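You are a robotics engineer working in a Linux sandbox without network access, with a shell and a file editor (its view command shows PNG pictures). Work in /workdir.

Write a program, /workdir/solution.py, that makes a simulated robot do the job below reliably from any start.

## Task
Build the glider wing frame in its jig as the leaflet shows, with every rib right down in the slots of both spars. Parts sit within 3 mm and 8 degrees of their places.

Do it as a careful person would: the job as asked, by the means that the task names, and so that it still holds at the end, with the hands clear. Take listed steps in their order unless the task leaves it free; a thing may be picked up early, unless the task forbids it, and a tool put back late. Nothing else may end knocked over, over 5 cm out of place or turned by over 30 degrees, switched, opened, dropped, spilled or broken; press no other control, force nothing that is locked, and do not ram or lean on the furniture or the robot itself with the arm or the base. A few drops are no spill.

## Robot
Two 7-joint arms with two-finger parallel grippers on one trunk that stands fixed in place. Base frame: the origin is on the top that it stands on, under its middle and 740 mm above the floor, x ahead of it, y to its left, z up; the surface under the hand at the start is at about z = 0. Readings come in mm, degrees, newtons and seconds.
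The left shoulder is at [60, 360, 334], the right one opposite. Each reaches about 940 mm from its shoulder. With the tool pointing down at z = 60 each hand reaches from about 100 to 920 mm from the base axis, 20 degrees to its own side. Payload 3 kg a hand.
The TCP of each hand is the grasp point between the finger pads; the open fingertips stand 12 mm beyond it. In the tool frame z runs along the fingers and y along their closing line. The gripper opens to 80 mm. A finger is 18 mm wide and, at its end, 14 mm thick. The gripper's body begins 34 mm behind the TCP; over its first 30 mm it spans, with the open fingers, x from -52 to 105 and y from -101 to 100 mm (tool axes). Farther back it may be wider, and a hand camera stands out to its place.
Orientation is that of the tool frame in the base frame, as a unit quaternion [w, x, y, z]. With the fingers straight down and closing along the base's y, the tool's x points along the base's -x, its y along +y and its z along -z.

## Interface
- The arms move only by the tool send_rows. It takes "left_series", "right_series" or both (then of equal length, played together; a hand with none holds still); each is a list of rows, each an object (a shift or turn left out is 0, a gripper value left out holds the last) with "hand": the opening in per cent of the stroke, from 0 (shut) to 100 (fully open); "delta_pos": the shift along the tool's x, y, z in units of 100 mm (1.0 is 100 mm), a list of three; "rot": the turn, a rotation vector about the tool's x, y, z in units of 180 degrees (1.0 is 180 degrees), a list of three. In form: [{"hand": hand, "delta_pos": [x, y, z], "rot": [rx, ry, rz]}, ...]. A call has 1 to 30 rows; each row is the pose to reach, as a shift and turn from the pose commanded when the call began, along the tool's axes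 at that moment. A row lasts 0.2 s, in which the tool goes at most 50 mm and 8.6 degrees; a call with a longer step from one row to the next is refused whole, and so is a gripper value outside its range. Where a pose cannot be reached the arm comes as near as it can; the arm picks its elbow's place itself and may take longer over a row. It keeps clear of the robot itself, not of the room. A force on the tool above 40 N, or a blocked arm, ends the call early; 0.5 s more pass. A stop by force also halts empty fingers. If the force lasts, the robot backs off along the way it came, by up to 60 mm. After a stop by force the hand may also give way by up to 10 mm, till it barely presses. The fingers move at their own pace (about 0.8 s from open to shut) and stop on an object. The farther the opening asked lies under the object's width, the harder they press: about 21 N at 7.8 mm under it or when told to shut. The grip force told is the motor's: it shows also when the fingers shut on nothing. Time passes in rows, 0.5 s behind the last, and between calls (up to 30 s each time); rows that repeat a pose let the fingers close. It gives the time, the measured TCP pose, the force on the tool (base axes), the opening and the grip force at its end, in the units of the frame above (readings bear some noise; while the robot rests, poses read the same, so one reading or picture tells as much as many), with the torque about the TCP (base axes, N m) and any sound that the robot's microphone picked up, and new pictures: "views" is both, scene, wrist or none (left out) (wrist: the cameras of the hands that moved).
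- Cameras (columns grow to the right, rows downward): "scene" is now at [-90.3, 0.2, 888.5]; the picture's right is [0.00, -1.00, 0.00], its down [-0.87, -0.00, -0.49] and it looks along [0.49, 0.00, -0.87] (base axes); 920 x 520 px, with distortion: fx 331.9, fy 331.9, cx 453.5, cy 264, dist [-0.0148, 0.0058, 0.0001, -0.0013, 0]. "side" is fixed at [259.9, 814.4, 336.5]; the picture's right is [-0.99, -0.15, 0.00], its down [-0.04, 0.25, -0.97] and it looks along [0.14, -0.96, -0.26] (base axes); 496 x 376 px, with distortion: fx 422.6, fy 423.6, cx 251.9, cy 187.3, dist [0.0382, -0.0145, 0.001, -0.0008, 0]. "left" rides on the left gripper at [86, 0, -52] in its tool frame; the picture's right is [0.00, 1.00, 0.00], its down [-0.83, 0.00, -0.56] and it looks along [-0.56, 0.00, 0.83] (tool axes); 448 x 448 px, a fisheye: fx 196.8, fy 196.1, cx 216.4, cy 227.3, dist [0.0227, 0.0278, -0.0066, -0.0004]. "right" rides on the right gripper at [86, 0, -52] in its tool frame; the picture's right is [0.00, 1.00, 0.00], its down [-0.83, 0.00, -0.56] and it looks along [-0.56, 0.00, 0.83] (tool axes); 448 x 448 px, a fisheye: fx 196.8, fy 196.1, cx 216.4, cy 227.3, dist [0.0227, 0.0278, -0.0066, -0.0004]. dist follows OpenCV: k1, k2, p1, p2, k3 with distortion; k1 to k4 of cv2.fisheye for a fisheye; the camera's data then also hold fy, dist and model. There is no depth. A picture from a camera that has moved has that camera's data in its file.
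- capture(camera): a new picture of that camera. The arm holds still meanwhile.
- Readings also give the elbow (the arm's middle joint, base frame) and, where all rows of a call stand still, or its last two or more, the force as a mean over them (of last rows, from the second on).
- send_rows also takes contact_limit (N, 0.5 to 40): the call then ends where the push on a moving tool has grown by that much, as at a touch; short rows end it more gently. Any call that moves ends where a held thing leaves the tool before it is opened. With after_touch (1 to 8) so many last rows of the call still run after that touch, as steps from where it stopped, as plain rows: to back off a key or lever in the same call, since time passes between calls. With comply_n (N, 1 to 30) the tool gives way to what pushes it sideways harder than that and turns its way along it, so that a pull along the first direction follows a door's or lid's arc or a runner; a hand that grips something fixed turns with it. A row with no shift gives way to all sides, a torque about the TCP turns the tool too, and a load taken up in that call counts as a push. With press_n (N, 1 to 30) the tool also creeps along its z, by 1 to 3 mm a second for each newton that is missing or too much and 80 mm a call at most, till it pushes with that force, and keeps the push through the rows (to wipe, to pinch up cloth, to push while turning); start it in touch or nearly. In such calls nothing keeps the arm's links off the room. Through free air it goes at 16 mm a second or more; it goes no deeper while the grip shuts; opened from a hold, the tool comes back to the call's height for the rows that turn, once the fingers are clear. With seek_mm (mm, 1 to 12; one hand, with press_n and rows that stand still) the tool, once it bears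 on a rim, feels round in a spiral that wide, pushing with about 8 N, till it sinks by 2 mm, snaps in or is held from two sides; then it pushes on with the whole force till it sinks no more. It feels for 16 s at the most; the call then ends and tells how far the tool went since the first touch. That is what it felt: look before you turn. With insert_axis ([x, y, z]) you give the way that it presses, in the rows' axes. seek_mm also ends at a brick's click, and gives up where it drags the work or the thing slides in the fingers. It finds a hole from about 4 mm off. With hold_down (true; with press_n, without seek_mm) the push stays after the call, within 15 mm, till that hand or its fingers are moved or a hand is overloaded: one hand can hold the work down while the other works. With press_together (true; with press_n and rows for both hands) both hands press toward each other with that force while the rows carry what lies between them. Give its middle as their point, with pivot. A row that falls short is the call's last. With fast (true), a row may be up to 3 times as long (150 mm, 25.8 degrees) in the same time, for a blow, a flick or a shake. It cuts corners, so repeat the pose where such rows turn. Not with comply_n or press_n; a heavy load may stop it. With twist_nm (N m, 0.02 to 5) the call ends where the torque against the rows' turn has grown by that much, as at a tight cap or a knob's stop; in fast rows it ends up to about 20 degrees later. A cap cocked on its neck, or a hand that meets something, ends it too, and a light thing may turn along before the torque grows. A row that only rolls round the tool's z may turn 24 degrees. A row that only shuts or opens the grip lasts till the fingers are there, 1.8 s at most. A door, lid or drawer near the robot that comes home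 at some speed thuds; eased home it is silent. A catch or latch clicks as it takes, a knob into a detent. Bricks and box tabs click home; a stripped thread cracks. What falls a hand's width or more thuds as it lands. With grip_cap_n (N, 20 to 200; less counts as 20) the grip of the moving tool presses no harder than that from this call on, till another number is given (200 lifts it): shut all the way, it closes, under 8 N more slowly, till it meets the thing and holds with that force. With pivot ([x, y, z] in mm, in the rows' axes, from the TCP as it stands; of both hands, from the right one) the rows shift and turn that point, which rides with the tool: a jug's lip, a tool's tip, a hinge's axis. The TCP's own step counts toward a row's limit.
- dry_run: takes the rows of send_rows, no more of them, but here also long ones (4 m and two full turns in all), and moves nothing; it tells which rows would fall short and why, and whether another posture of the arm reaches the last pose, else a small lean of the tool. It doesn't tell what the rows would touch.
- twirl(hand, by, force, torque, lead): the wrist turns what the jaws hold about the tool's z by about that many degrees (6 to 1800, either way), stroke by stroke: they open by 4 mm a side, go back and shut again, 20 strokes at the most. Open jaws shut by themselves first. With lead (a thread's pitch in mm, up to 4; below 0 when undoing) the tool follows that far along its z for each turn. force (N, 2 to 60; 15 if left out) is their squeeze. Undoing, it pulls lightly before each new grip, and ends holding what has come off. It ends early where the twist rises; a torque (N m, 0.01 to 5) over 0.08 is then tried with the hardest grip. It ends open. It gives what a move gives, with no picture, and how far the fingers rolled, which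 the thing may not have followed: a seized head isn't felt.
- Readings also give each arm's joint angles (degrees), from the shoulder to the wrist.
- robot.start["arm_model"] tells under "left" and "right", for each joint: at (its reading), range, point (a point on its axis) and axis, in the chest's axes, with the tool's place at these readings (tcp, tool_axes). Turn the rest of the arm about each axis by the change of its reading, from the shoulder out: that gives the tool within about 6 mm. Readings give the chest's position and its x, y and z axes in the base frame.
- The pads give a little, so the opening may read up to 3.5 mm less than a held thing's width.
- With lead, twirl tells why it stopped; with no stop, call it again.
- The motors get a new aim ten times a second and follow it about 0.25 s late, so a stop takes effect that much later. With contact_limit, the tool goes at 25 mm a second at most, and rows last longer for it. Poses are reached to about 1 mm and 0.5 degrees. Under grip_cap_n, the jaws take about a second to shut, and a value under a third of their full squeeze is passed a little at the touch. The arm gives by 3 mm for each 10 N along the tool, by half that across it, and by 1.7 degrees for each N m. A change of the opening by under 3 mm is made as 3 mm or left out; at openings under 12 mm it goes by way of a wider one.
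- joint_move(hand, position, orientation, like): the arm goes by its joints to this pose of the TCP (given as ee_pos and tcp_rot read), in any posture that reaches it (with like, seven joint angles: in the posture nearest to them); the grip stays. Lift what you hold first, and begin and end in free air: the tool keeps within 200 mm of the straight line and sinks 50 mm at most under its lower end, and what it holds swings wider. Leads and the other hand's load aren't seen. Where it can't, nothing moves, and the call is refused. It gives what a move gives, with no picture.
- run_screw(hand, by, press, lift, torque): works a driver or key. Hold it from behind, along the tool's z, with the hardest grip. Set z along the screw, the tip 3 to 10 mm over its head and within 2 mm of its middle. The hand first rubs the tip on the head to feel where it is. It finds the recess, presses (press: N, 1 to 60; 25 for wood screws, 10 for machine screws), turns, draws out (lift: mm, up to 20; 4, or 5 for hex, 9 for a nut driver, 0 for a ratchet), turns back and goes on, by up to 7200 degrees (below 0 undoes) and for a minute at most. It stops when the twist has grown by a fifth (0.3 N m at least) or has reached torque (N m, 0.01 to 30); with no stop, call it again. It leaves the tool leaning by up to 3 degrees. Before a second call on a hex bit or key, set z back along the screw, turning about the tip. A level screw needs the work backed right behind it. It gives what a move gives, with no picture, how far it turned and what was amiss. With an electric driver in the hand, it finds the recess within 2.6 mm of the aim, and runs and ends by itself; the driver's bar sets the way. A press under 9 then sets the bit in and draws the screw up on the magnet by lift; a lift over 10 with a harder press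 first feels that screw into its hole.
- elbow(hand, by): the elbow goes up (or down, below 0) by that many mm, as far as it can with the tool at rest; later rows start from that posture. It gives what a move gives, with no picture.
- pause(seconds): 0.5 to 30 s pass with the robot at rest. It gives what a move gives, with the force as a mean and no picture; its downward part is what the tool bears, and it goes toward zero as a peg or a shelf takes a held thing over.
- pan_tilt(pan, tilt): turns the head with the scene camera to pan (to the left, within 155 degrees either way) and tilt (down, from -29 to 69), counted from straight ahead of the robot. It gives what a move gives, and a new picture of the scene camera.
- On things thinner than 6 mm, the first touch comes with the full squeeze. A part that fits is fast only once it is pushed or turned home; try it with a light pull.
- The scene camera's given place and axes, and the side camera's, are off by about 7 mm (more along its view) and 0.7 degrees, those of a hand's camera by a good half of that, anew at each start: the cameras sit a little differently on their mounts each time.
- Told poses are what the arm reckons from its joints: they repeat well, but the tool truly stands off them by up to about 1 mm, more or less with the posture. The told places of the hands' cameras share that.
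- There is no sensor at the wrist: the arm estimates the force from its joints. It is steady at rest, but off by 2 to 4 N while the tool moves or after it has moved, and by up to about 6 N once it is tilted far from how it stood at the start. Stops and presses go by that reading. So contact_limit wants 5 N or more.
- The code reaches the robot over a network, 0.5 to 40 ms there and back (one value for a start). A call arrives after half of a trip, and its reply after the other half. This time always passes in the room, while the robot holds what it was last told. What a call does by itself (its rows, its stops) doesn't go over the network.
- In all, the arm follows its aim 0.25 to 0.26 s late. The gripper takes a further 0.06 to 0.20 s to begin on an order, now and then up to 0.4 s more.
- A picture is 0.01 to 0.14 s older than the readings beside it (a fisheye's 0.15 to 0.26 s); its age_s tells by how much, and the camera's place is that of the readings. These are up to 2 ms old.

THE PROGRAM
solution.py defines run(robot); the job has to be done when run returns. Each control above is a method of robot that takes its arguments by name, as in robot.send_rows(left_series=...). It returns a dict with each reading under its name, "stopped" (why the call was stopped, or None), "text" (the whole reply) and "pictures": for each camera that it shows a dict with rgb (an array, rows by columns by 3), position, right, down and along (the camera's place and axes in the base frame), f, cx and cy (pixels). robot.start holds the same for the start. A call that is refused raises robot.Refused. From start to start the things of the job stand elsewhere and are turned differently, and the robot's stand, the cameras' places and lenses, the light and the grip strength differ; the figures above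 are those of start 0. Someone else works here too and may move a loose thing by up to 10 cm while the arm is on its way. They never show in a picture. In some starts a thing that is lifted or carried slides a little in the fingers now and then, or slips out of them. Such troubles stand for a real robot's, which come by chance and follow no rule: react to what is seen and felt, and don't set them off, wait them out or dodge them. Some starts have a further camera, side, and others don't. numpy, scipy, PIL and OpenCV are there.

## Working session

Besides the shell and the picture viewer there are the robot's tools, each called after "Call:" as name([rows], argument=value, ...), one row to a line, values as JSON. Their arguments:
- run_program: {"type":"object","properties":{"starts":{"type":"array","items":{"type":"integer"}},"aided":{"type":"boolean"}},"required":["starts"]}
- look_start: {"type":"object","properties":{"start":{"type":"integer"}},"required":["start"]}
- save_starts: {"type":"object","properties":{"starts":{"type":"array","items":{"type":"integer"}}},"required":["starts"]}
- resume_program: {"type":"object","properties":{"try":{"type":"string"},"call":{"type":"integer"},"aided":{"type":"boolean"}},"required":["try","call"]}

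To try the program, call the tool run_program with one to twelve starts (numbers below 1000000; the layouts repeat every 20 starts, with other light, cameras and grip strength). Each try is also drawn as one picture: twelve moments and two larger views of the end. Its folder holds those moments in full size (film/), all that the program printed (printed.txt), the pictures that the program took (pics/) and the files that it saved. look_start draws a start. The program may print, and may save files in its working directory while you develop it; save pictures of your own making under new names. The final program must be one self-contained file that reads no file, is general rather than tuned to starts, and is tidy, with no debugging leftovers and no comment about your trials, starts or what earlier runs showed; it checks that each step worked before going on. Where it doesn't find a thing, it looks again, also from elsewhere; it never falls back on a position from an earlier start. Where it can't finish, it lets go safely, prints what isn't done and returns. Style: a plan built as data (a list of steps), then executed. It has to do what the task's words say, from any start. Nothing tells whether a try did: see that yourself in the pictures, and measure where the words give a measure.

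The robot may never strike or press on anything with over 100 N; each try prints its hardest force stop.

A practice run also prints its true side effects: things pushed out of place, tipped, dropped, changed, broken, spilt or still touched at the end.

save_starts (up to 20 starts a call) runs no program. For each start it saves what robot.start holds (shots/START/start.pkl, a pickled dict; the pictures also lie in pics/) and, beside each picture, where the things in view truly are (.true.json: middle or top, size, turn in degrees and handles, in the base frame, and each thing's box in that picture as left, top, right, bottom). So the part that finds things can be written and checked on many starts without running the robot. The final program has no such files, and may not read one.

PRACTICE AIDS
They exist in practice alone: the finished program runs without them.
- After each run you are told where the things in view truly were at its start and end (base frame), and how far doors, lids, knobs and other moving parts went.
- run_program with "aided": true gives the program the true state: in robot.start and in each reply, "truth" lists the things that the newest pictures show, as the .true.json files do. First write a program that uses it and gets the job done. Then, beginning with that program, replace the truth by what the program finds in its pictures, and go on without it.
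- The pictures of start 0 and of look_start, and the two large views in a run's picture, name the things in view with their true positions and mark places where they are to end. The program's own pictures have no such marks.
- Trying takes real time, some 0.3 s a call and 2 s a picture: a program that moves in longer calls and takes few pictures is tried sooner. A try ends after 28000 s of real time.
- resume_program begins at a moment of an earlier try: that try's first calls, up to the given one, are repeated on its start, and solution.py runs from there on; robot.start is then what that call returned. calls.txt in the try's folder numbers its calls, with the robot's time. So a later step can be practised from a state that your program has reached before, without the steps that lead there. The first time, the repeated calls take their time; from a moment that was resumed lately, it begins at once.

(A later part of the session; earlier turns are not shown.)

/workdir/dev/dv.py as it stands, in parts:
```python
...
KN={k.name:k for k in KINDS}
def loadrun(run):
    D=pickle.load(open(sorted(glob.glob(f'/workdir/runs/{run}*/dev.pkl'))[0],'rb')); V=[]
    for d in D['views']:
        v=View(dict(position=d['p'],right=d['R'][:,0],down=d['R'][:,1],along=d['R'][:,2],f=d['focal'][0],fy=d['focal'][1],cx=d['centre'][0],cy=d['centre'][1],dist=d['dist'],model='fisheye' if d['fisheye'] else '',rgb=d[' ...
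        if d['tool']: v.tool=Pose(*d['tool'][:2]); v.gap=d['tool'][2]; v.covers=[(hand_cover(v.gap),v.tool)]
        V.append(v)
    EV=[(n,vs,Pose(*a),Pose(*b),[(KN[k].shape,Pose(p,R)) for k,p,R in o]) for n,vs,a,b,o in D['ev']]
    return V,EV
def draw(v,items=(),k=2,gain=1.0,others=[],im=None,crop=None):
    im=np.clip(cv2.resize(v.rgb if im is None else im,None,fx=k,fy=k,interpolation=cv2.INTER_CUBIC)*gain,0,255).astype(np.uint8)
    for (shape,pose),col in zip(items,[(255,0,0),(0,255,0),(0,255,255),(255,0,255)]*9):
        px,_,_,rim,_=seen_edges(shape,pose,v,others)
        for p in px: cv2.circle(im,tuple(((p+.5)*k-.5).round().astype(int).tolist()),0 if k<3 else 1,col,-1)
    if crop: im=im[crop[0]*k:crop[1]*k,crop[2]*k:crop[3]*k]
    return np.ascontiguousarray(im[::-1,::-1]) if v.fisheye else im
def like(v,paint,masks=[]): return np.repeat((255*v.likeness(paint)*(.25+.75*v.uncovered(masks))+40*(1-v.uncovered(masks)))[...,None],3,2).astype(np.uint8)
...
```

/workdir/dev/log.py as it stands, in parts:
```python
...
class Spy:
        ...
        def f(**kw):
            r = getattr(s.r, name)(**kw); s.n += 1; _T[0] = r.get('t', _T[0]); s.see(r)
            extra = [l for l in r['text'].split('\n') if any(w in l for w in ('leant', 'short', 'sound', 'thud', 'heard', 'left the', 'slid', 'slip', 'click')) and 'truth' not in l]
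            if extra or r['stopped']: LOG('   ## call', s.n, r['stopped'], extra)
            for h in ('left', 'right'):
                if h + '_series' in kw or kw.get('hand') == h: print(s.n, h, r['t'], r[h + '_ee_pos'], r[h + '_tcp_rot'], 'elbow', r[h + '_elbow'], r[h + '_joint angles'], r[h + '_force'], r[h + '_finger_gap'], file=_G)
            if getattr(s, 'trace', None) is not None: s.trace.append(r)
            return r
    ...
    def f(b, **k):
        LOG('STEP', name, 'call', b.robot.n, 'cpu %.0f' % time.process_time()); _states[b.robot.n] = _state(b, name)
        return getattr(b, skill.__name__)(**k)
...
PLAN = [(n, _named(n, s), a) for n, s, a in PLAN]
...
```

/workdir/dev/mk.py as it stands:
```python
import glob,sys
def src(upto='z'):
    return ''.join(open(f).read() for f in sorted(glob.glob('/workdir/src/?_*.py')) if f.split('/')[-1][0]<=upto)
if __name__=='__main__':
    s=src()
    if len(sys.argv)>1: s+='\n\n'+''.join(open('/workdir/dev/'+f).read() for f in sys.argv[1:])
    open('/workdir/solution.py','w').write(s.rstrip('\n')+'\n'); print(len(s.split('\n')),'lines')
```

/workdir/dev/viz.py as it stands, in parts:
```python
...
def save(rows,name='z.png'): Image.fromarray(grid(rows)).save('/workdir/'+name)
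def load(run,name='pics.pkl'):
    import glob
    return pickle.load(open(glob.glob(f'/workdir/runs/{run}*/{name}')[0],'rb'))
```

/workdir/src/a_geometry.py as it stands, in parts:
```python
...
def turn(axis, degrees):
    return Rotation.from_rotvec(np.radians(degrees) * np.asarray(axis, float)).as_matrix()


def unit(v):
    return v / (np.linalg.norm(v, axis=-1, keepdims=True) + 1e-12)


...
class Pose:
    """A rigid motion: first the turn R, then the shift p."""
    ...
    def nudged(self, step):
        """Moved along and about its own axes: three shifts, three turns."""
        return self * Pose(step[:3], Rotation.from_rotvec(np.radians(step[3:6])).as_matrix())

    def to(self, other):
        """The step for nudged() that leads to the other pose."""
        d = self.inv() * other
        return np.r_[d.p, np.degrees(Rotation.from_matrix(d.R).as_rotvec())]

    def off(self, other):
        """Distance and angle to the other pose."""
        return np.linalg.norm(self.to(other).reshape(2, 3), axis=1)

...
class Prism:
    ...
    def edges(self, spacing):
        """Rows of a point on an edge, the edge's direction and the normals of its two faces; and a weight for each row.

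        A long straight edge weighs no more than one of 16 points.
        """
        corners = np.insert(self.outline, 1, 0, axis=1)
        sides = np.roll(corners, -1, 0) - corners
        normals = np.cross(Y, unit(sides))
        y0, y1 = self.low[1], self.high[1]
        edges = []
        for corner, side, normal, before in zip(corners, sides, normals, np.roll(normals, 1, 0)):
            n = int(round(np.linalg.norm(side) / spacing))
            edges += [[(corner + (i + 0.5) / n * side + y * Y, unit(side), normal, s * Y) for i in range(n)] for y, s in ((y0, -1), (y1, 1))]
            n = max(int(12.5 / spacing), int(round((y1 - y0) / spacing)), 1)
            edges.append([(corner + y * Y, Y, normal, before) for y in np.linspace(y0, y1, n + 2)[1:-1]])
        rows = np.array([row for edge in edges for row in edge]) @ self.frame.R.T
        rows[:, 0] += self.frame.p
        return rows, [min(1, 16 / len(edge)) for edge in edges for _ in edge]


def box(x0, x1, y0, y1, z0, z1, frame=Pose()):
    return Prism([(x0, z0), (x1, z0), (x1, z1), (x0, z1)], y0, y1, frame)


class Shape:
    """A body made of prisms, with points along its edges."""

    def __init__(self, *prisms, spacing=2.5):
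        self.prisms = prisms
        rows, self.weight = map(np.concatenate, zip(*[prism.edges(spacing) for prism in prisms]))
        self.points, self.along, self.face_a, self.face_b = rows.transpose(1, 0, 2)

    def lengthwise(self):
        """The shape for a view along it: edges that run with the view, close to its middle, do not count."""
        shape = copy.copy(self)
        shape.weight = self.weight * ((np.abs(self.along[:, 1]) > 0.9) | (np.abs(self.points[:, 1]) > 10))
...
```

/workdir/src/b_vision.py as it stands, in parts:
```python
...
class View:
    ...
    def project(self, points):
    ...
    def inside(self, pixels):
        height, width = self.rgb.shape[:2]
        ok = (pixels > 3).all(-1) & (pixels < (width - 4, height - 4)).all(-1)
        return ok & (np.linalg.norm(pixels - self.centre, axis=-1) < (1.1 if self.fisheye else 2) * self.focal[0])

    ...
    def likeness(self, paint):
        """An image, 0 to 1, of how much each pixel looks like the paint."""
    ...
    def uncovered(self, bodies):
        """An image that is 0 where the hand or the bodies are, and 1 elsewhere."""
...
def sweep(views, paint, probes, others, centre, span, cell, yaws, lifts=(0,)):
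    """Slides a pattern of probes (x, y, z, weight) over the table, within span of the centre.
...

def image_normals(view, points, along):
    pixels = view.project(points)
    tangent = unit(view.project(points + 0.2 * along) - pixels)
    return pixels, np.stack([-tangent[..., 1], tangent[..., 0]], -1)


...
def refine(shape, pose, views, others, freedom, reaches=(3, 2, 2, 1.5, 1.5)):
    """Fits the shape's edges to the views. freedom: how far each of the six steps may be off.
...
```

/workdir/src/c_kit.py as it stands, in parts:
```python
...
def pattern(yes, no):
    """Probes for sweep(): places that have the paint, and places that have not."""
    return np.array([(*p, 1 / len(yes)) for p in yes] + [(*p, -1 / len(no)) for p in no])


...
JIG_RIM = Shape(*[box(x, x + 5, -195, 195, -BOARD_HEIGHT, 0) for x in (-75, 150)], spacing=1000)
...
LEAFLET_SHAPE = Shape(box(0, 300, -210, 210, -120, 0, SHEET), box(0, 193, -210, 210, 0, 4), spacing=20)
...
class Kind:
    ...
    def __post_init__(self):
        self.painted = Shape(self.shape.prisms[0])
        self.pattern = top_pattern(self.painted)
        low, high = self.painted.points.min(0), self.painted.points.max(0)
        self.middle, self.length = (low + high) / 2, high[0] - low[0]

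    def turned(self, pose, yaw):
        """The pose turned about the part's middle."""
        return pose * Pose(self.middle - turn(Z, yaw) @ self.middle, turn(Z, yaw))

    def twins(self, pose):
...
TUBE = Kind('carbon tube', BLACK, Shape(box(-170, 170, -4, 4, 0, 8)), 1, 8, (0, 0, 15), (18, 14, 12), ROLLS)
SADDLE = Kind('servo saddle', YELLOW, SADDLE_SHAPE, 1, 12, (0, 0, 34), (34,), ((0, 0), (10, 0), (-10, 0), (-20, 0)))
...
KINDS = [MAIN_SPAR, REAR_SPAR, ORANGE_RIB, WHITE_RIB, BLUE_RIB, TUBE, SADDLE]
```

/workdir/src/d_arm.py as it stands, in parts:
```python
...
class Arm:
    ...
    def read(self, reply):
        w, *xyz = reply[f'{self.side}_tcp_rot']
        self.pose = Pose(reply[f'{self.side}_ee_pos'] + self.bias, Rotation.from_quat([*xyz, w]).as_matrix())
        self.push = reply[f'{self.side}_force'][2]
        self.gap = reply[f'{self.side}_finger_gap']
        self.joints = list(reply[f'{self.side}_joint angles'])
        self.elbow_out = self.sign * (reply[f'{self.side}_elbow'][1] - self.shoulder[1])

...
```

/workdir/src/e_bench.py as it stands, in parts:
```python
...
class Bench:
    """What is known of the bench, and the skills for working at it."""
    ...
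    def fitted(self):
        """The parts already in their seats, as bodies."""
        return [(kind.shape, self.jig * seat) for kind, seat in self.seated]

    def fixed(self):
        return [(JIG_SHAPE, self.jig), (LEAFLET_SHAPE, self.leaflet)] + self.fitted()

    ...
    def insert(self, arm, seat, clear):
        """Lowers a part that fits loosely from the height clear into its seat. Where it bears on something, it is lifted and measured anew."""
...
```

```bash
cd /workdir && grep -h "DATA\|leant\|TROUBLE" runs/048_*/log.txt | grep -v purpose | sed "s/'size': \[[^]]*\], //; s/'box.*}//; s/'name': '[a-z ]*', //" | cut -c1-200; cat dev/viz.py
```

```text
 545.4 DATA blue rib [335.8 290.1  10. ][ 0.   0.  -0.2] {'centre': [370.0, 290.0, 22.0], 'yaw': -90.0, 'tilt': 0, 'foot_top_z': [8.0, 35.0]} 4
 586.7 DATA blue rib [273.5  53.2  10. ][ 0.   0.  -0.4] {'centre': [291.0, 34.0, 24.0], 'yaw': -90.0, 'tilt': 0, 'foot_top_z': [9.0, 38.0]} 4
 648.2 DATA carbon tube [448.9 -54.8  10. ][  0.    0.  -90.5] {'centre': [449.0, -53.0, 14.0], 'yaw': -90.0, 'tilt': 0, 'foot_top_z': [10.0, 18.0]} 4
 705.9 DATA servo saddle [ 555. -327.   10.][ 0.  0. 84.] {'centre': [628.0, -321.0, 20.0], 'yaw': 97.0, 'tilt': 0, 'foot_top_z': [0.0, 40.0]} 4
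 541.7 DATA blue rib [316.1 149.   10. ][ 0.   0.  -0.5] {'centre': [366.0, 226.0, 22.0], 'yaw': -90.0, 'tilt': 0, 'foot_top_z': [8.0, 35.0]} 4
 584.2 DATA blue rib [ 335.1 -354.7   10. ][ 0.   0.  -0.3] {'centre': [376.0, -355.0, 22.0], 'yaw': -90.0, 'tilt': 0, 'foot_top_z': [8.0, 35.0]} 4
 647.1 DATA carbon tube [277.  -55.2  10. ][  0.   0. -90.] {'centre': [277.0, -54.0, 33.0], 'yaw': -90.0, 'tilt': 1, 'foot_top_z': [28.0, 38.0]} 4
 698.3 DATA servo saddle [ 446.1 -260.1   10. ][0.  0.  1.5] {'centre': [443.0, -261.0, 20.0], 'yaw': 1.0, 'tilt': 0, 'foot_top_z': [0.0, 40.0]} 4
 109.8 DATA rear spar [ 344.3 -105.3   10. ][  0.    0.  -90.1] {'centre': [425.0, -105.0, 3.0], 'yaw': -90.0, 'tilt': 90, 'foot_top_z': [0.0, 5.0]} 4
 174.1 DATA main spar [ 503.2 -105.9   10. ][  0.    0.  -90.3] {'centre': [517.0, -106.0, 18.0], 'yaw': -95.0, 'tilt': 66, 'foot_top_z': [10.0, 26.0]} 4
 224.6 DATA orange rib [319.2 115.8  10. ][0.  0.  0.2] {'centre': [371.0, 150.0, 23.0], 'yaw': -90.0, 'tilt': 0, 'foot_top_z': [8.0, 37.0]} 4
 271.0 DATA orange rib [ 335.4 -449.7   10. ][ 0.   0.  -0.1] {'centre': [376.0, -450.0, 24.0], 'yaw': -90.0, 'tilt': 0, 'foot_top_z': [8.0, 39.0]} 4
 316.2 DATA white rib [335.8 149.9  10. ][ 0.   0.  -0.5] {'centre': [374.0, 174.0, 13.0], 'yaw': 87.0, 'tilt': 107, 'foot_top_z': [3.0, 23.0]} 4
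 358.0 DATA white rib [280.9 -85.3  10. ][ 0.   0.  -0.1] {'centre': [338.0, -160.0, 12.0], 'yaw': -59.0, 'tilt': 90, 'foot_top_z': [9.0, 15.0]} 4
 367.6 TROUBLE there is no room to take the blue rib
 414.6 DATA blue rib [ 289.3 -106.1   10. ][0. 0. 0.] {'centre': [334.0, -127.0, 12.0], 'yaw': -125.0, 'tilt': 90, 'foot_top_z': [9.0, 15.0]} 4
 472.4 DATA carbon tube [ 438.8 -104.2   10. ][  0.   0. -90.] {'centre': [449.0, -105.0, 14.0], 'yaw': -90.0, 'tilt': 90, 'foot_top_z': [10.0, 18.0]} 4
 527.6 DATA servo saddle [ 366.9 -172.2   10. ][ 0.   0.  82.1] {'centre': [405.0, -233.0, 29.0], 'yaw': -107.0, 'tilt': 0, 'foot_top_z': [9.0, 49.0]} 4
 567.5 DATA blue rib [335.3 289.1  10. ][ 0.   0.  -0.5] {'centre': [368.0, 290.0, 22.0], 'yaw': -90.0, 'tilt': 0, 'foot_top_z': [8.0, 35.0]} 4
 612.2 DATA blue rib [ 308.7 -191.6   10. ][ 0.   0.  -0.6] {'centre': [290.0, -146.0, 27.0], 'yaw': -90.0, 'tilt': 3, 'foot_top_z': [8.0, 46.0]} 4
 674.8 DATA carbon tube [447.7 -54.7  10. ][  0.    0.  -90.4] {'centre': [449.0, -55.0, 14.0], 'yaw': -90.0, 'tilt': 0, 'foot_top_z': [10.0, 18.0]} 4
 770.1 TROUBLE there is no room to take the servo saddle
 356.6 DATA white rib [335.1 200.3  10. ][0.  0.  0.1] {'centre': [373.0, 200.0, 23.0], 'yaw': -90.0, 'tilt': 0, 'foot_top_z': [8.0, 37.0]} 4
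 398.4 DATA white rib [290.8 -89.9  10. ][0.  0.  0.1] {'centre': [295.0, -85.0, 25.0], 'yaw': -90.0, 'tilt': 0, 'foot_top_z': [9.0, 41.0]} 4
 443.7 DATA blue rib [311.  120.3  10. ][0.  0.  0.1] {'centre': [374.0, 149.0, 8.0], 'yaw': -90.0, 'tilt': 66, 'foot_top_z': [0.0, 16.0]} 4
 487.9 DATA blue rib [ 313.4 -218.6   10. ][0.  0.  0.2] {'centre': [365.0, -286.0, 14.0], 'yaw': -90.0, 'tilt': 0, 'foot_top_z': [0.0, 27.0]} 4
 545.0 DATA carbon tube [448.8 -55.2  10. ][  0.    0.  -89.7] {'centre': [449.0, -55.0, 14.0], 'yaw': -90.0, 'tilt': 0, 'foot_top_z': [10.0, 18.0]} 4
 607.9 DATA servo saddle [ 522.8 -329.8   10. ][0.  0.  3.8] {'centre': [523.0, -330.0, 20.0], 'yaw': 93.0, 'tilt': 0, 'foot_top_z': [0.0, 40.0]} 4
 113.9 DATA rear spar [316.3 -54.9  10. ][  0.    0.  -89.8] {'centre': [317.0, -55.0, 16.0], 'yaw': -90.0, 'tilt': 0, 'foot_top_z': [9.0, 23.0]} 4
 178.1 DATA main spar [515.1 -55.   10. ][  0.    0.  -89.7] {'centre': [517.0, -55.0, 20.0], 'yaw': -90.0, 'tilt': 27, 'foot_top_z': [10.0, 30.0]} 4
 222.2 DATA orange rib [335.4 244.8  10. ][0.  0.  0.2] {'centre': [375.0, 245.0, 24.0], 'yaw': -90.0, 'tilt': 0, 'foot_top_z': [8.0, 39.0]} 4
 267.2 DATA orange rib [ 334.4 -400.2   10. ][ 0.  0. -0.] {'centre': [374.0, -400.0, 24.0], 'yaw': -90.0, 'tilt': 0, 'foot_top_z': [8.0, 39.0]} 4
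 308.9 DATA white rib [334.8 199.4  10. ][0.  0.  0.3] {'centre': [371.0, 200.0, 23.0], 'yaw': -90.0, 'tilt': 0, 'foot_top_z': [8.0, 37.0]} 4
 314.9 TROUBLE there is no room to look at the white rib
 360.5 DATA blue rib [334.4 289.9  10. ][0.  0.  0.2] {'centre': [370.0, 293.0, 22.0], 'yaw': -90.0, 'tilt': 16, 'foot_top_z': [8.0, 36.0]} 4
 400.1 DATA blue rib [ 329.6 -328.3   10. ][0.  0.  0.1] {'centre': [371.0, -310.0, 23.0], 'yaw': -90.0, 'tilt': 0, 'foot_top_z': [8.0, 37.0]} 4
 453.7 DATA carbon tube [435.1 -55.6  10. ][  0.    0.  -89.9] {'centre': [449.0, -56.0, 14.0], 'yaw': -90.0, 'tilt': 90, 'foot_top_z': [10.0, 18.0]} 4
 515.6 DATA servo saddle [ 611.1 -389.1   10. ][0.  0.  1.4] {'centre': [611.0, -389.0, 20.0], 'yaw': -178.0, 'tilt': 0, 'foot_top_z': [0.0, 40.0]} 4
import sys; sys.path.insert(0,'/workdir/dev')
from lib0 import *
from PIL import Image
def top(cam,x0,x1,y0,y1,z,s=4,grid=10,gain=1.0):
    """x up, y left"""
    im=ortho(cam,(x1,y1,z),(0,-1,0),(-1,0,0),y1-y0,x1-x0,s)
    im=np.clip(im*gain,0,255).astype(np.uint8)
    for x in range(int(np.ceil(x0/grid))*grid,int(x1)+1,grid):
        v=int(round((x1-x)*s)); cv2.line(im,(0,v),(8,v),(255,255,0),1); cv2.putText(im,str(x),(10,v+4),0,0.35,(255,255,0),1)
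    for y in range(int(np.ceil(y0/grid))*grid,int(y1)+1,grid):
        u=int(round((y1-y)*s)); cv2.line(im,(u,0),(u,8),(255,255,0),1); cv2.putText(im,str(y),(u-14,20),0,0.35,(255,255,0),1)
    return im
def plane(cam,axis,val,a0,a1,z0,z1,s=5,grid=10,gain=1.0):
    """vertical plane; axis 0: x=val, horizontal y (left=+); axis 1: y=val, horizontal x"""
    if axis==0: im=ortho(cam,(val,a1,z1),(0,-1,0),(0,0,-1),a1-a0,z1-z0,s); U=lambda a:(a1-a)*s
    else: im=ortho(cam,(a0,val,z1),(1,0,0),(0,0,-1),a1-a0,z1-z0,s); U=lambda a:(a-a0)*s
    im=np.clip(im*gain,0,255).astype(np.uint8)
    for z in range(int(np.ceil(z0/5))*5,int(z1)+1,5):
        v=int(round((z1-z)*s)); cv2.line(im,(0,v),(8,v),(255,255,0),1); cv2.putText(im,str(z),(10,v+4),0,0.35,(255,255,0),1)
    for a in range(int(np.ceil(a0/grid))*grid,int(a1)+1,grid):
        u=int(round(U(a))); cv2.line(im,(u,0),(u,8),(255,255,0),1); cv2.putText(im,str(a),(u-14,20),0,0.35,(255,255,0),1)
    return im
def up(cam,k=2,gain=1.0,flip=True):
    im=cam['rgb'][::-1,::-1] if flip else cam['rgb']
    return np.clip(cv2.resize(im,None,fx=k,fy=k,interpolation=cv2.INTER_CUBIC)*gain,0,255).astype(np.uint8)
def grid(rows):
    rs=[]
    for r in rows:
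        h=max(i.shape[0] for i in r); rs.append(np.hstack([np.pad(i,((0,h-i.shape[0]),(0,2),(0,0))) for i in r]))
    w=max(r.shape[1] for r in rs)
    return np.vstack([np.pad(r,((0,2),(0,w-r.shape[1]),(0,0))) for r in rs])
def save(rows,name='z.png'): Image.fromarray(grid(rows)).save('/workdir/'+name)
def load(run,name='pics.pkl'):
    import glob
    return pickle.load(open(glob.glob(f'/workdir/runs/{run}*/{name}')[0],'rb'))
```

```bash
cd /workdir && grep -n "STEP\|press\|!! moved\|TROUBLE\|##" runs/048_start5/log.txt | cut -c1-200 | sed -n 24,70p; cat > dev/t23.py <<'E'
from dv import *
def data(pat='048'):
    out=[]
    for d in sorted(glob.glob(f'/workdir/runs/{pat}*/data.pkl')):
        run=d.split('/')[-2]; V,_=loadrun(run)
        for r in pickle.load(open(d,'rb')):
            r['run']=run; r['V']=[V[i] for i in r['views']]; r['H']=V[r['head']]; r['near']=Pose(*r['near']); r['kind']=KN[r['kind']]; out.append(r)
    return out
if __name__=='__main__':
    D=data()
    pick=[r for r in D if r['run']=='048_start2']
    save([[draw(v,k=1,gain=1.3) for v in pick[i]['V']] for i in (0,1,4,6)])
E
cd dev && python t23.py
```

```text
102: 316.5     press 318,-20 -> 0.3 | 2.7/-0 0.4/2 0.3/9 0.3/16 0.3/21 2.4/-1 | xy [0.31 0.23]
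103: 318.4 STEP right white rib into both spars call 216 cpu 27
118: 353.3     press 268,-157 -> -0.1 | 11.6/1 8.4/-1 5.3/1 2.6/1 0.3/1 0.1/8 -0.1/10 0.1/1 | xy [ 0.8  -0.32]
123: 365.6     press 256,-145 -> 5.6 | 19.1/2 17.5/4 14.9/6 13.2/8 10.4/8 7.2/8 5.6/7 5.7/2 | xy [ 0.03 -0.07]
124: 376.9     press 317,-140 -> 2.7 | 12.2/0 9.4/0 6.4/2 2.7/1 4.7/0 | xy [ 0.08 -0.11]
125: 391.0     press 250,-139 -> -0.1 | 5.8/-1 2.9/0 0.4/3 -0.1/7 -0.1/14 -0.0/19 -0.0/21 1.6/-2 | xy [0.67 0.13]
126: 404.4     press 317,-140 -> 0.3 | 2.6/-1 0.5/0 0.4/7 0.3/14 0.3/19 0.3/21 2.0/-1 | xy [ 0.18 -0.11]
127: 406.3 STEP left white rib into both spars call 281 cpu 32
142: 442.2     press 270,47 -> -0.6 | 11.8/-1 9.2/-0 5.1/-0 2.4/-0 -0.3/-0 -0.6/8 -0.4/0 | xy [0.54 0.13]
147: 455.5     press 254,35 -> 4.6 | 19.9/-0 18.0/4 16.7/6 15.6/10 12.5/12 10.0/13 7.2/13 4.6/4 5.0/-2 | xy [ 0.   -0.36]
148: 467.3    !! moved main spar [255.0, -55.0, 19.0] -90.0 -> [256.0, -55.0, 20.0] -90.0 6
149: 471.3     press 319,40 -> 2.2 | 11.9/-1 10.2/0 7.5/3 7.3/7 6.1/12 4.3/15 2.2/12 4.4/0 | xy [ 2.61 -0.26]
150: 472.5    !! moved wing rib [291.0, -145.0, 23.0] -90.0 -> [291.0, -145.0, 26.0] -90.0 1
151: 484.4     press 252,41 -> 3.8 | 6.3/-0 4.5/5 4.2/10 4.0/17 3.9/19 3.8/22 5.7/0 | xy [0.41 0.28]
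152: 496.5     press 319,40 -> 1.6 | 4.7/5 2.0/7 1.9/13 1.8/20 1.6/21 3.3/0 | xy [0.11 0.44]
153: 509.7     press 252,41 -> 0.3 | 4.2/0 2.9/6 2.0/12 0.7/16 0.3/22 0.3/30 1.7/1 | xy [-0.49  0.48]
154: 523.3     press 319,40 -> 0.3 | 1.6/1 0.6/7 0.4/15 0.3/21 0.3/26 0.3/28 1.8/2 | xy [-0.39  0.64]
155: 525.2 STEP right blue rib into both spars call 369 cpu 37
169: 547.6 TROUBLE dropped on purpose
171: 569.5 STEP left blue rib into both spars call 392 cpu 44
186: 588.5    !! moved wing rib [366.0, -356.0, 66.0] -90.0 -> [362.0, -266.0, 14.0] -91.0 0
187: 588.5 TROUBLE dropped on purpose
189: 616.6 STEP every rib right down call 416 cpu 50
190: 616.6 STEP carbon tube into the notches call 416 cpu 50
199: 636.1 TROUBLE dropped on purpose
201: 683.1 STEP servo saddle astride the rear spar call 444 cpu 56
260: 770.1 TROUBLE there is no room to take the servo saddle
261: 782.1 STEP hands clear call 498 cpu 73
```

View /workdir/z.png

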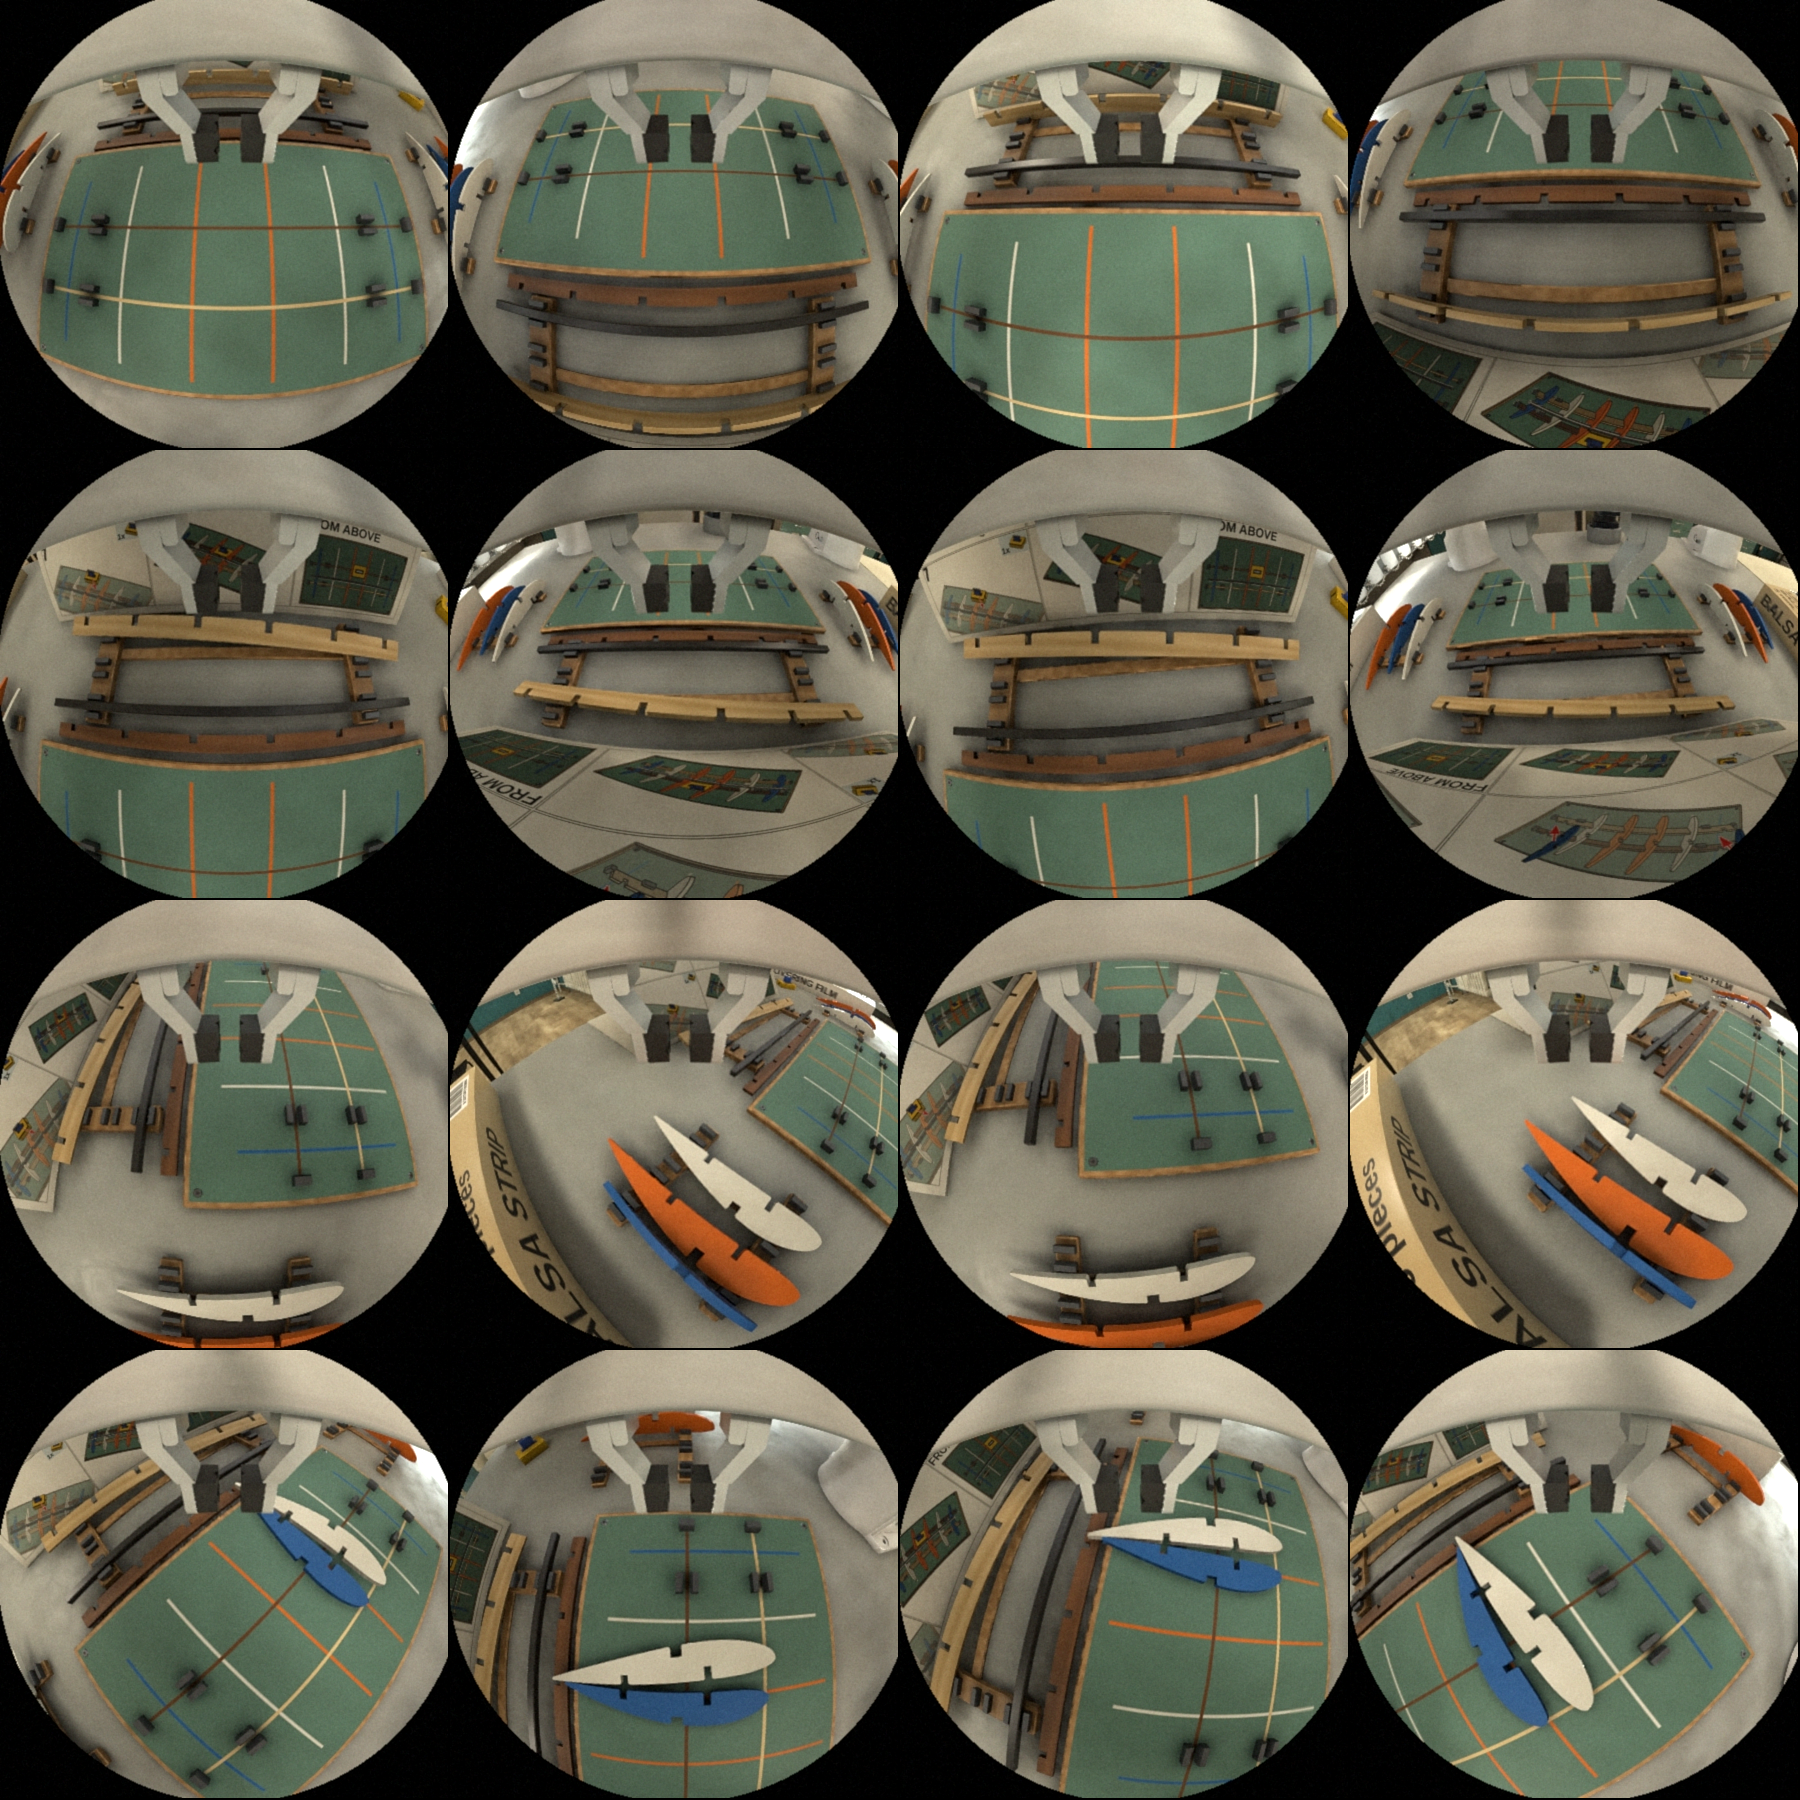

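```bash
cd /workdir && python - <<'E'
def sub(f, a, b, n=1):
    s=open(f).read(); assert s.count(a)>=1, (f,a); assert n==0 or s.count(a)==n, (f,a,s.count(a)); open(f,'w').write(s.replace(a,b))
A,B,C,D,E_='src/a_geometry.py','src/b_vision.py','src/c_kit.py','src/d_arm.py','src/e_bench.py'
sub(A,'''        return rows, [min(1, 16 / len(edge)) for edge in edges for _ in edge]
''','''        return rows, [min(1, 16 / len(edge)) for edge in edges for _ in edge]

    def skin(self, spacing):
        """Points spread evenly over the surface, and the normals there."""
        def spread(width, height):
            return qmc.Halton(2, scramble=False).random(int(width * height / spacing**2)) * (width, height)

        size, corners = self.high - self.low, np.insert(np.r_[self.outline, self.outline[:1]], 1, 0, axis=1)
        sides = np.diff(corners, axis=0)
        begins = np.r_[0, np.cumsum(np.linalg.norm(sides, axis=1))]
        rows = [((self.low[0] + x, y, self.low[2] + z), s * Y) for x, z in spread(*size[::2]) if self.mask[int(4 * z + 4.5), int(4 * x + 4.5)]
                for y, s in ((self.low[1], -1), (self.high[1], 1))]
        for way, y in spread(begins[-1], size[1]):
            n = np.searchsorted(begins, way, side='right') - 1
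            rows.append((corners[n] + (way - begins[n]) * unit(sides[n]) + (self.low[1] + y) * Y, np.cross(Y, unit(sides[n]))))
        points, normals = np.array(rows).transpose(1, 0, 2)
        return self.frame(points), normals @ self.frame.R.T
''')
sub(B,'''def image_normals(''','''def cover(skin, pose, views, gains, spread, rounds):
    """Draws poses about this one, round by round nearer to those in which the skin covers the most gain in the views.

    spread: how far each of the six steps may be off. Returns the gain and the pose.
    """
    draw, mean, scatter = np.random.default_rng(0), np.zeros(6), np.diag(np.square(spread))
    points, normals = (a @ pose.R.T for a in skin)
    for _ in range(rounds):
        steps = draw.multivariate_normal(mean, scatter, 150)
        turns = Rotation.from_rotvec(np.radians(steps[:, 3:]) @ pose.R.T).as_matrix().transpose(0, 2, 1)
        placed, facing = points @ turns + pose(steps[:, None, :3]), normals @ turns
        scores = 0
        for view, gain in zip(views, gains):
            seen = np.einsum('...i,...i', facing, unit(view.pose.p - placed)).clip(0)
            scores = scores + (seen * view.read(view.project(placed), gain)).mean(1) / len(views)
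        best = np.argsort(-scores)[:20]
        mean, scatter = steps[best].mean(0), 0.7 * np.cov(steps[best].T) + 0.3 * scatter
    return scores[best].mean(), pose.nudged(mean)


def image_normals(''')
sub(C,'''        self.middle, self.length = (low + high) / 2, high[0] - low[0]
''','''        self.middle, self.length = (low + high) / 2, high[0] - low[0]
        points, normals = self.shape.prisms[0].skin(6)
        self.skin = points - self.middle, normals
        xs, beyond = np.linspace(-0.45, 0.45, 14) * self.length, [s * (self.length / 2 + d) for s in (-1, 1) for d in (10, 15, 20, 25)]
        self.bar = pattern([(x, 0, 0) for x in xs], [(x, y, 0) for x in xs[::2] for y in (-30, 30)] + [(x, 0, 0) for x in beyond])
''')
E
cat > dev/t24.py <<'E'
from t23 import *
import time
def bench(S):
    b=Bench.__new__(Bench); up=lambda t:t and Pose(*t)
    b.jig,b.leaflet=up(S['jig']),up(S['leaflet']); b.loose={k:[up(p) for p in l] for k,l in zip(KINDS,S['loose'])}
    b.seated=[(PLAN[i][2]['kind'],PLAN[i][2]['seat']) for i in S['seated']]; b.emptied=[]
    return b
def make_out(b, kind, views, near, verbose=False):
    same=[(JIG_RIM,b.jig),(LEAFLET_SHAPE,b.leaflet)]+[(s,p) for s,p in b.fitted() if s is kind.shape]
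    gains=[]
    for v in views:
        h,w=v.rgb.shape[:2]; ins=v.inside(np.stack(np.meshgrid(np.arange(w),np.arange(h)),-1))
        gains.append(cv2.GaussianBlur(((v.likeness(kind.paint)-0.35)*v.uncovered(same)*ins).astype(np.float32),(0,0),1))
    peaks=sweep(views,kind.paint,kind.bar,same,near,150,2,np.arange(0,180,2),range(4,50,8))[:3]
    if kind is SADDLE: turns=[turn(Z,y)@R for y in (0,45,90,135) for R in (np.eye(3),turn(X,90),turn(Y,90))]
    else: turns=[turn(Z,y)@turn(X,r) for y in ((0,) if kind.reversible else (0,180)) for r in range(0,90 if kind is TUBE else 360,45)]
    a=600/kind.length; spread=np.array((8,4,4,20,a,a))
    fits=[cover(kind.skin,p*Pose(R=R),views,gains,spread,3) for _,p in peaks for R in turns]
    fits=sorted([cover(kind.skin,p,views,gains,spread/2,7) for _,p in sorted(fits,key=lambda f:-f[0])[:8]],key=lambda f:-f[0])
    out=[]
    for g,p in fits[:4]:
        for R in (np.eye(3),turn(X,180),turn(Y,180),turn(Z,180))[:2 if kind.reversible else 1]:
            q=p*Pose(R=R)*Pose(-kind.middle)
            r,share=refine(kind.shape,q,views,b.fixed(),(3,3,3,8,1,1) if kind is not SADDLE else (3,3,3,8,8,8),(4,3,2,2,1.5,1.5))
            out.append((share,g,r,q))
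    if verbose:
        print([(round(s,2),P(p)) for s,p in peaks])
        for s,g,r,q in out: print('   %.2f %.3f'%(s,g),r(kind.middle).round(1),P(r),q.to(r))
    return max(out,key=lambda o:o[0]+3*o[1]) if out else None
if __name__=='__main__':
    D=data(); sel=[int(a) for a in sys.argv[1:]]; ims=[]
    for i,r in enumerate(D):
        if sel and i not in sel: continue
        b=bench(r['state']); k=r['kind']; t0=time.time()
        o=make_out(b,k,r['V'][:2],r['near'](k.middle),bool(sel))
        if not o: print(i,k.name,'none'); continue
        s,g,p,q=o; c=p((0,0,20) if k is SADDLE else k.middle); t=r['truth']
        print(i,r['run'][4:],k.name,'share %.2f gain %.3f'%(s,g),'err',(c-t['centre']).round(1),'tilt %.0f/%d'%(np.degrees(np.arccos(p.R[2,2].clip(-1,1))),t['tilt']),'yaw %.0f/%.0f'%(p.yaw,t['yaw']),c.round(),'%.0fs'%(time.time()-t0),flush=True)
        ims.append([draw(v,[(k.shape,p)],1,1.3) for v in r['V'][:2]]+[like(v,k.paint)[::-1,::-1] for v in r['V'][:2]])
    if sel: save(ims[:4])
E
cd dev && timeout 570 python t24.py
```

```text
0 start13 blue rib share 0.82 gain 0.144 err [ 0.3  0.1 -1.1] tilt 0/0 yaw -0/-90 [370. 290.  21.] 2s
1 start13 blue rib share 0.67 gain 0.181 err [ 59.5 -90.3  -3.2] tilt 92/0 yaw 12/-90 [350. -56.  21.] 2s
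2 start13 carbon tube share 0.77 gain 0.128 err [-0.1  0.3 -0.4] tilt 3/0 yaw 90/-90 [449. -53.  14.] 1s
3 start13 servo saddle share 0.52 gain 0.113 err [ 1.8  1.1 -2.6] tilt 10/0 yaw -81/97 [ 630. -320.   17.] 2s
4 start16 blue rib share 0.00 gain 0.044 err [ -3.7   1.3 -26. ] tilt 175/0 yaw 180/-90 [362. 227.  -4.] 2s
5 start16 blue rib share 0.88 gain 0.147 err [ 1.   0.3 -0.3] tilt 0/0 yaw -0/-90 [ 377. -355.   22.] 2s
6 start16 carbon tube share 0.58 gain 0.047 err [ 0.6 -1.  -0.9] tilt 17/1 yaw 90/-90 [278. -55.  32.] 1s
7 start16 servo saddle share 0.40 gain 0.129 err [  1.5  13.4 -32.6] tilt 102/0 yaw -0/1 [ 445. -248.  -13.] 2s
8 start2 rear spar share 0.84 gain 0.119 err [ 0.4 -0.8 -1.1] tilt 84/90 yaw 90/-90 [ 425. -106.    2.] 2s
9 start2 main spar share 0.82 gain 0.184 err [ 0.1 -0.4  0.1] tilt 66/66 yaw 85/-95 [ 517. -106.   18.] 2s
10 start2 orange rib share 0.00 gain 0.116 err [  4.1  72.  -21.6] tilt 101/0 yaw 4/-90 [375. 222.   1.] 2s
11 start2 orange rib share 0.84 gain 0.137 err [ 0.3  0.2 -0.1] tilt 0/0 yaw 0/-90 [ 376. -450.   24.] 2s
12 start2 white rib share 0.90 gain 0.173 err [ 0.5 -0.8 -0.3] tilt 106/107 yaw 4/87 [374. 173.  13.] 2s
13 start2 white rib share 0.94 gain 0.177 err [ 0.4 -0.3 -0.8] tilt 90/90 yaw 6/-59 [ 338. -160.   11.] 2s
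14 start2 blue rib share 0.68 gain 0.192 err [ 0.6 -0.2  0.1] tilt 90/90 yaw 0/-125 [ 335. -127.   12.] 2s
15 start2 carbon tube share 0.51 gain 0.122 err [ 0.5 -0.2 -0.4] tilt 14/90 yaw 90/-90 [ 449. -105.   14.] 1s
16 start2 servo saddle share 0.34 gain 0.076 err [117.3  42.9 -14.7] tilt 50/0 yaw 77/-107 [ 522. -190.   14.] 2s
17 start5 blue rib share 0.86 gain 0.144 err [-0.1 -0.3 -0.9] tilt 0/0 yaw -0/-90 [368. 290.  21.] 2s
18 start5 blue rib share 0.84 gain 0.122 err [  69.7 -119.4  -14. ] tilt 1/3 yaw -1/-90 [ 360. -265.   13.] 2s
19 start5 carbon tube share 0.75 gain 0.106 err [-1.  -0.3 -0.4] tilt 4/0 yaw 89/-90 [448. -55.  14.] 1s
20 start7 white rib share 0.00 gain 0.064 err [ 56.5 124.  -35.8] tilt 40/0 yaw 175/-90 [429. 324. -13.] 2s
21 start7 white rib share 0.00 gain 0.007 err [  0.  123.8 -29.1] tilt 18/0 yaw -0/-90 [295.  39.  -4.] 2s
22 start7 blue rib share 0.89 gain 0.185 err [-0.2  0.3  0.3] tilt 68/66 yaw -0/-90 [374. 149.   8.] 2s
23 start7 blue rib share 0.64 gain 0.042 err [-4.2  0.4 -8.9] tilt 4/0 yaw 179/-90 [ 361. -286.    5.] 2s
24 start7 carbon tube share 0.68 gain 0.082 err [-0.2  0.6 -0.6] tilt 8/0 yaw 90/-90 [449. -54.  13.] 1s
25 start7 servo saddle share 0.49 gain 0.085 err [  2.7  -0.6 -25.8] tilt 169/0 yaw 93/93 [ 526. -331.   -6.] 2s
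26 start9 rear spar share 0.78 gain 0.096 err [-0.1 -0.2  0.3] tilt 0/0 yaw 90/-90 [317. -55.  16.] 2s
27 start9 main spar share 0.78 gain 0.132 err [ 0.5  0.1 -0.1] tilt 30/27 yaw 90/-90 [517. -55.  20.] 2s
28 start9 orange rib share 0.27 gain 0.126 err [ 3.3 -4.  -8.5] tilt 113/0 yaw -2/-90 [378. 241.  16.] 2s
29 start9 orange rib share 0.85 gain 0.138 err [-0.3 -0.5 -0.8] tilt 0/0 yaw -0/-90 [ 374. -401.   23.] 2s
30 start9 white rib share 0.00 gain 0.099 err [ 22.2 119.1 -21.9] tilt 97/0 yaw 175/-90 [393. 319.   1.] 2s
31 start9 blue rib share 0.80 gain 0.138 err [-0.9 -0.2  0.1] tilt 16/16 yaw 0/-90 [369. 293.  22.] 2s
32 start9 blue rib share 0.86 gain 0.142 err [ -3.2 -44.6  -1.6] tilt 0/0 yaw -0/-90 [ 368. -355.   21.] 2s
33 start9 carbon tube share 0.75 gain 0.119 err [ 0.3  0.3 -0.4] tilt 5/90 yaw 90/-90 [449. -56.  14.] 1s
34 start9 servo saddle share 0.43 gain 0.126 err [ -3.1 -13.9 -34.8] tilt 120/0 yaw 6/-178 [ 608. -403.  -15.] 2s
```

```bash
cd /workdir/dev && python t24.py 4 10 20 28 | cut -c1-220
```

```text
[(0.99, '[362.1 226.7  12. ][0. 0. 0.]'), (0.44, '[294.1  94.7  12. ][0. 0. 0.]'), (0.43, '[284.1  94.7  12. ][0. 0. 0.]')]
   0.00 0.044 [362.3 227.3  -4. ] [393.6 226.2  11. ][176.4   2.9 179.6] [-0.64  1.23  0.95  6.41 -0.02 -0.4 ]
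   0.00 0.043 [358.7 226.4  -0.7] [390.4 226.1 -14.8][   1.6   -1.3 -179.8] [ 0.62 -1.3   0.08 -9.31  0.01  0.6 ]
   0.00 0.043 [357.9 226.4   3.6] [389.4 226.1 -11.2][   1.4   -2.3 -179.9] [ 2.52 -0.96  1.7  -8.85 -0.39  0.74]
   0.00 0.043 [362.2 227.2  -2.1] [392.9 226.2  14.1][176.6   5.1 179.6] [-0.25  1.44  0.41  6.18  0.04 -0.33]
4 start16 blue rib share 0.00 gain 0.044 err [ -3.7   1.3 -26. ] tilt 175/0 yaw 180/-90 [362. 227.  -4.] 2s
[(1.0, '[391.2 220.    4. ][  0.   0. 178.]'), (1.0, '[365.2 214.    4. ][0. 0. 4.]'), (0.85, '[337.2 212.    4. ][0. 0. 8.]')]
   0.00 0.116 [375.1 222.    1.4] [336.3 203.9   3.5][-100.7   -1.     4.3] [ 0.03 -1.89  0.88 -5.02  0.19 -0.31]
   0.00 0.116 [375.1 222.    1.3] [336.4 203.9   3.6][-100.9   -0.9    4.3] [ 0.01 -2.18  0.78 -5.35  0.17 -0.41]
   0.00 0.115 [375.1 222.    1.3] [336.3 203.9   3.5][-101.    -1.2    4.3] [ 0.15 -2.12  0.81 -5.21  0.14 -0.38]
   0.00 0.115 [375.1 222.    1.3] [336.4 203.9   3.8][-101.5   -0.7    4.4] [ 0.08 -2.52  0.72 -5.62  0.21 -0.46]
10 start2 orange rib share 0.00 gain 0.116 err [  4.1  72.  -21.6] tilt 101/0 yaw 4/-90 [375. 222.   1.] 2s
[(0.9, '[403.1 312.4  20. ][  0.   0. 178.]'), (0.69, '[453.1 320.4   4. ][  0.   0. 178.]'), (0.6, '[353.1 202.4  44. ][ 0.  0. 10.]')]
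   0.00 0.064 [429.5 324.  -12.8] [463.8 311.7 -26.1][ 40.1  -3.6 175.1] [ 0.28 -0.14  0.09  0.14 -0.03 -0.02]
   0.00 0.062 [429.6 322.8  -8.7] [464.  311.4 -22.5][ 34.4  -3.  174.7] [-0.06 -0.11  0.14  0.33 -0.08 -0.05]
   0.00 0.058 [405.9 319.8   2.1] [440.7 303.3   7.2][114.7  -1.5 174.7] [-0.41  0.05 -0.09 -0.1  -0.05  0.02]
   0.00 0.058 [405.3 315.4   2.1] [441.7 326.9  -5. ][-58.2   0.9 178.7] [-0.25 -0.35 -0.19  0.91 -0.03  0.01]
20 start7 white rib share 0.00 gain 0.064 err [ 56.5 124.  -35.8] tilt 40/0 yaw 175/-90 [429. 324. -13.] 2s
[(0.94, '[367.4 245.   12. ][0. 0. 0.]'), (0.94, '[379.4 245.   12. ][0. 0. 0.]'), (0.68, '[313.4 245.   20. ][  0.   0. 176.]')]
   0.27 0.126 [378.3 241.   15.5] [339.3 256.7  23.9][113.    3.3  -2.1] [-0.03  0.62 -0.38  7.56 -0.22  0.06]
   0.27 0.126 [378.3 241.   15.5] [339.2 256.7  23.8][112.9   3.2  -2. ] [-0.05  0.64 -0.35  7.69 -0.18 -0.04]
   0.27 0.126 [378.2 241.   15.5] [339.2 256.7  23.9][112.9   3.3  -2.1] [-0.02  0.86 -0.33  8.2  -0.16 -0.14]
   0.26 0.126 [378.4 241.   15.5] [339.3 256.7  23.8][113.    3.2  -2. ] [ 0.01  0.49 -0.4   7.7  -0.18  0.02]
28 start9 orange rib share 0.27 gain 0.126 err [ 3.3 -4.  -8.5] tilt 113/0 yaw -2/-90 [378. 241.  16.] 2s
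```

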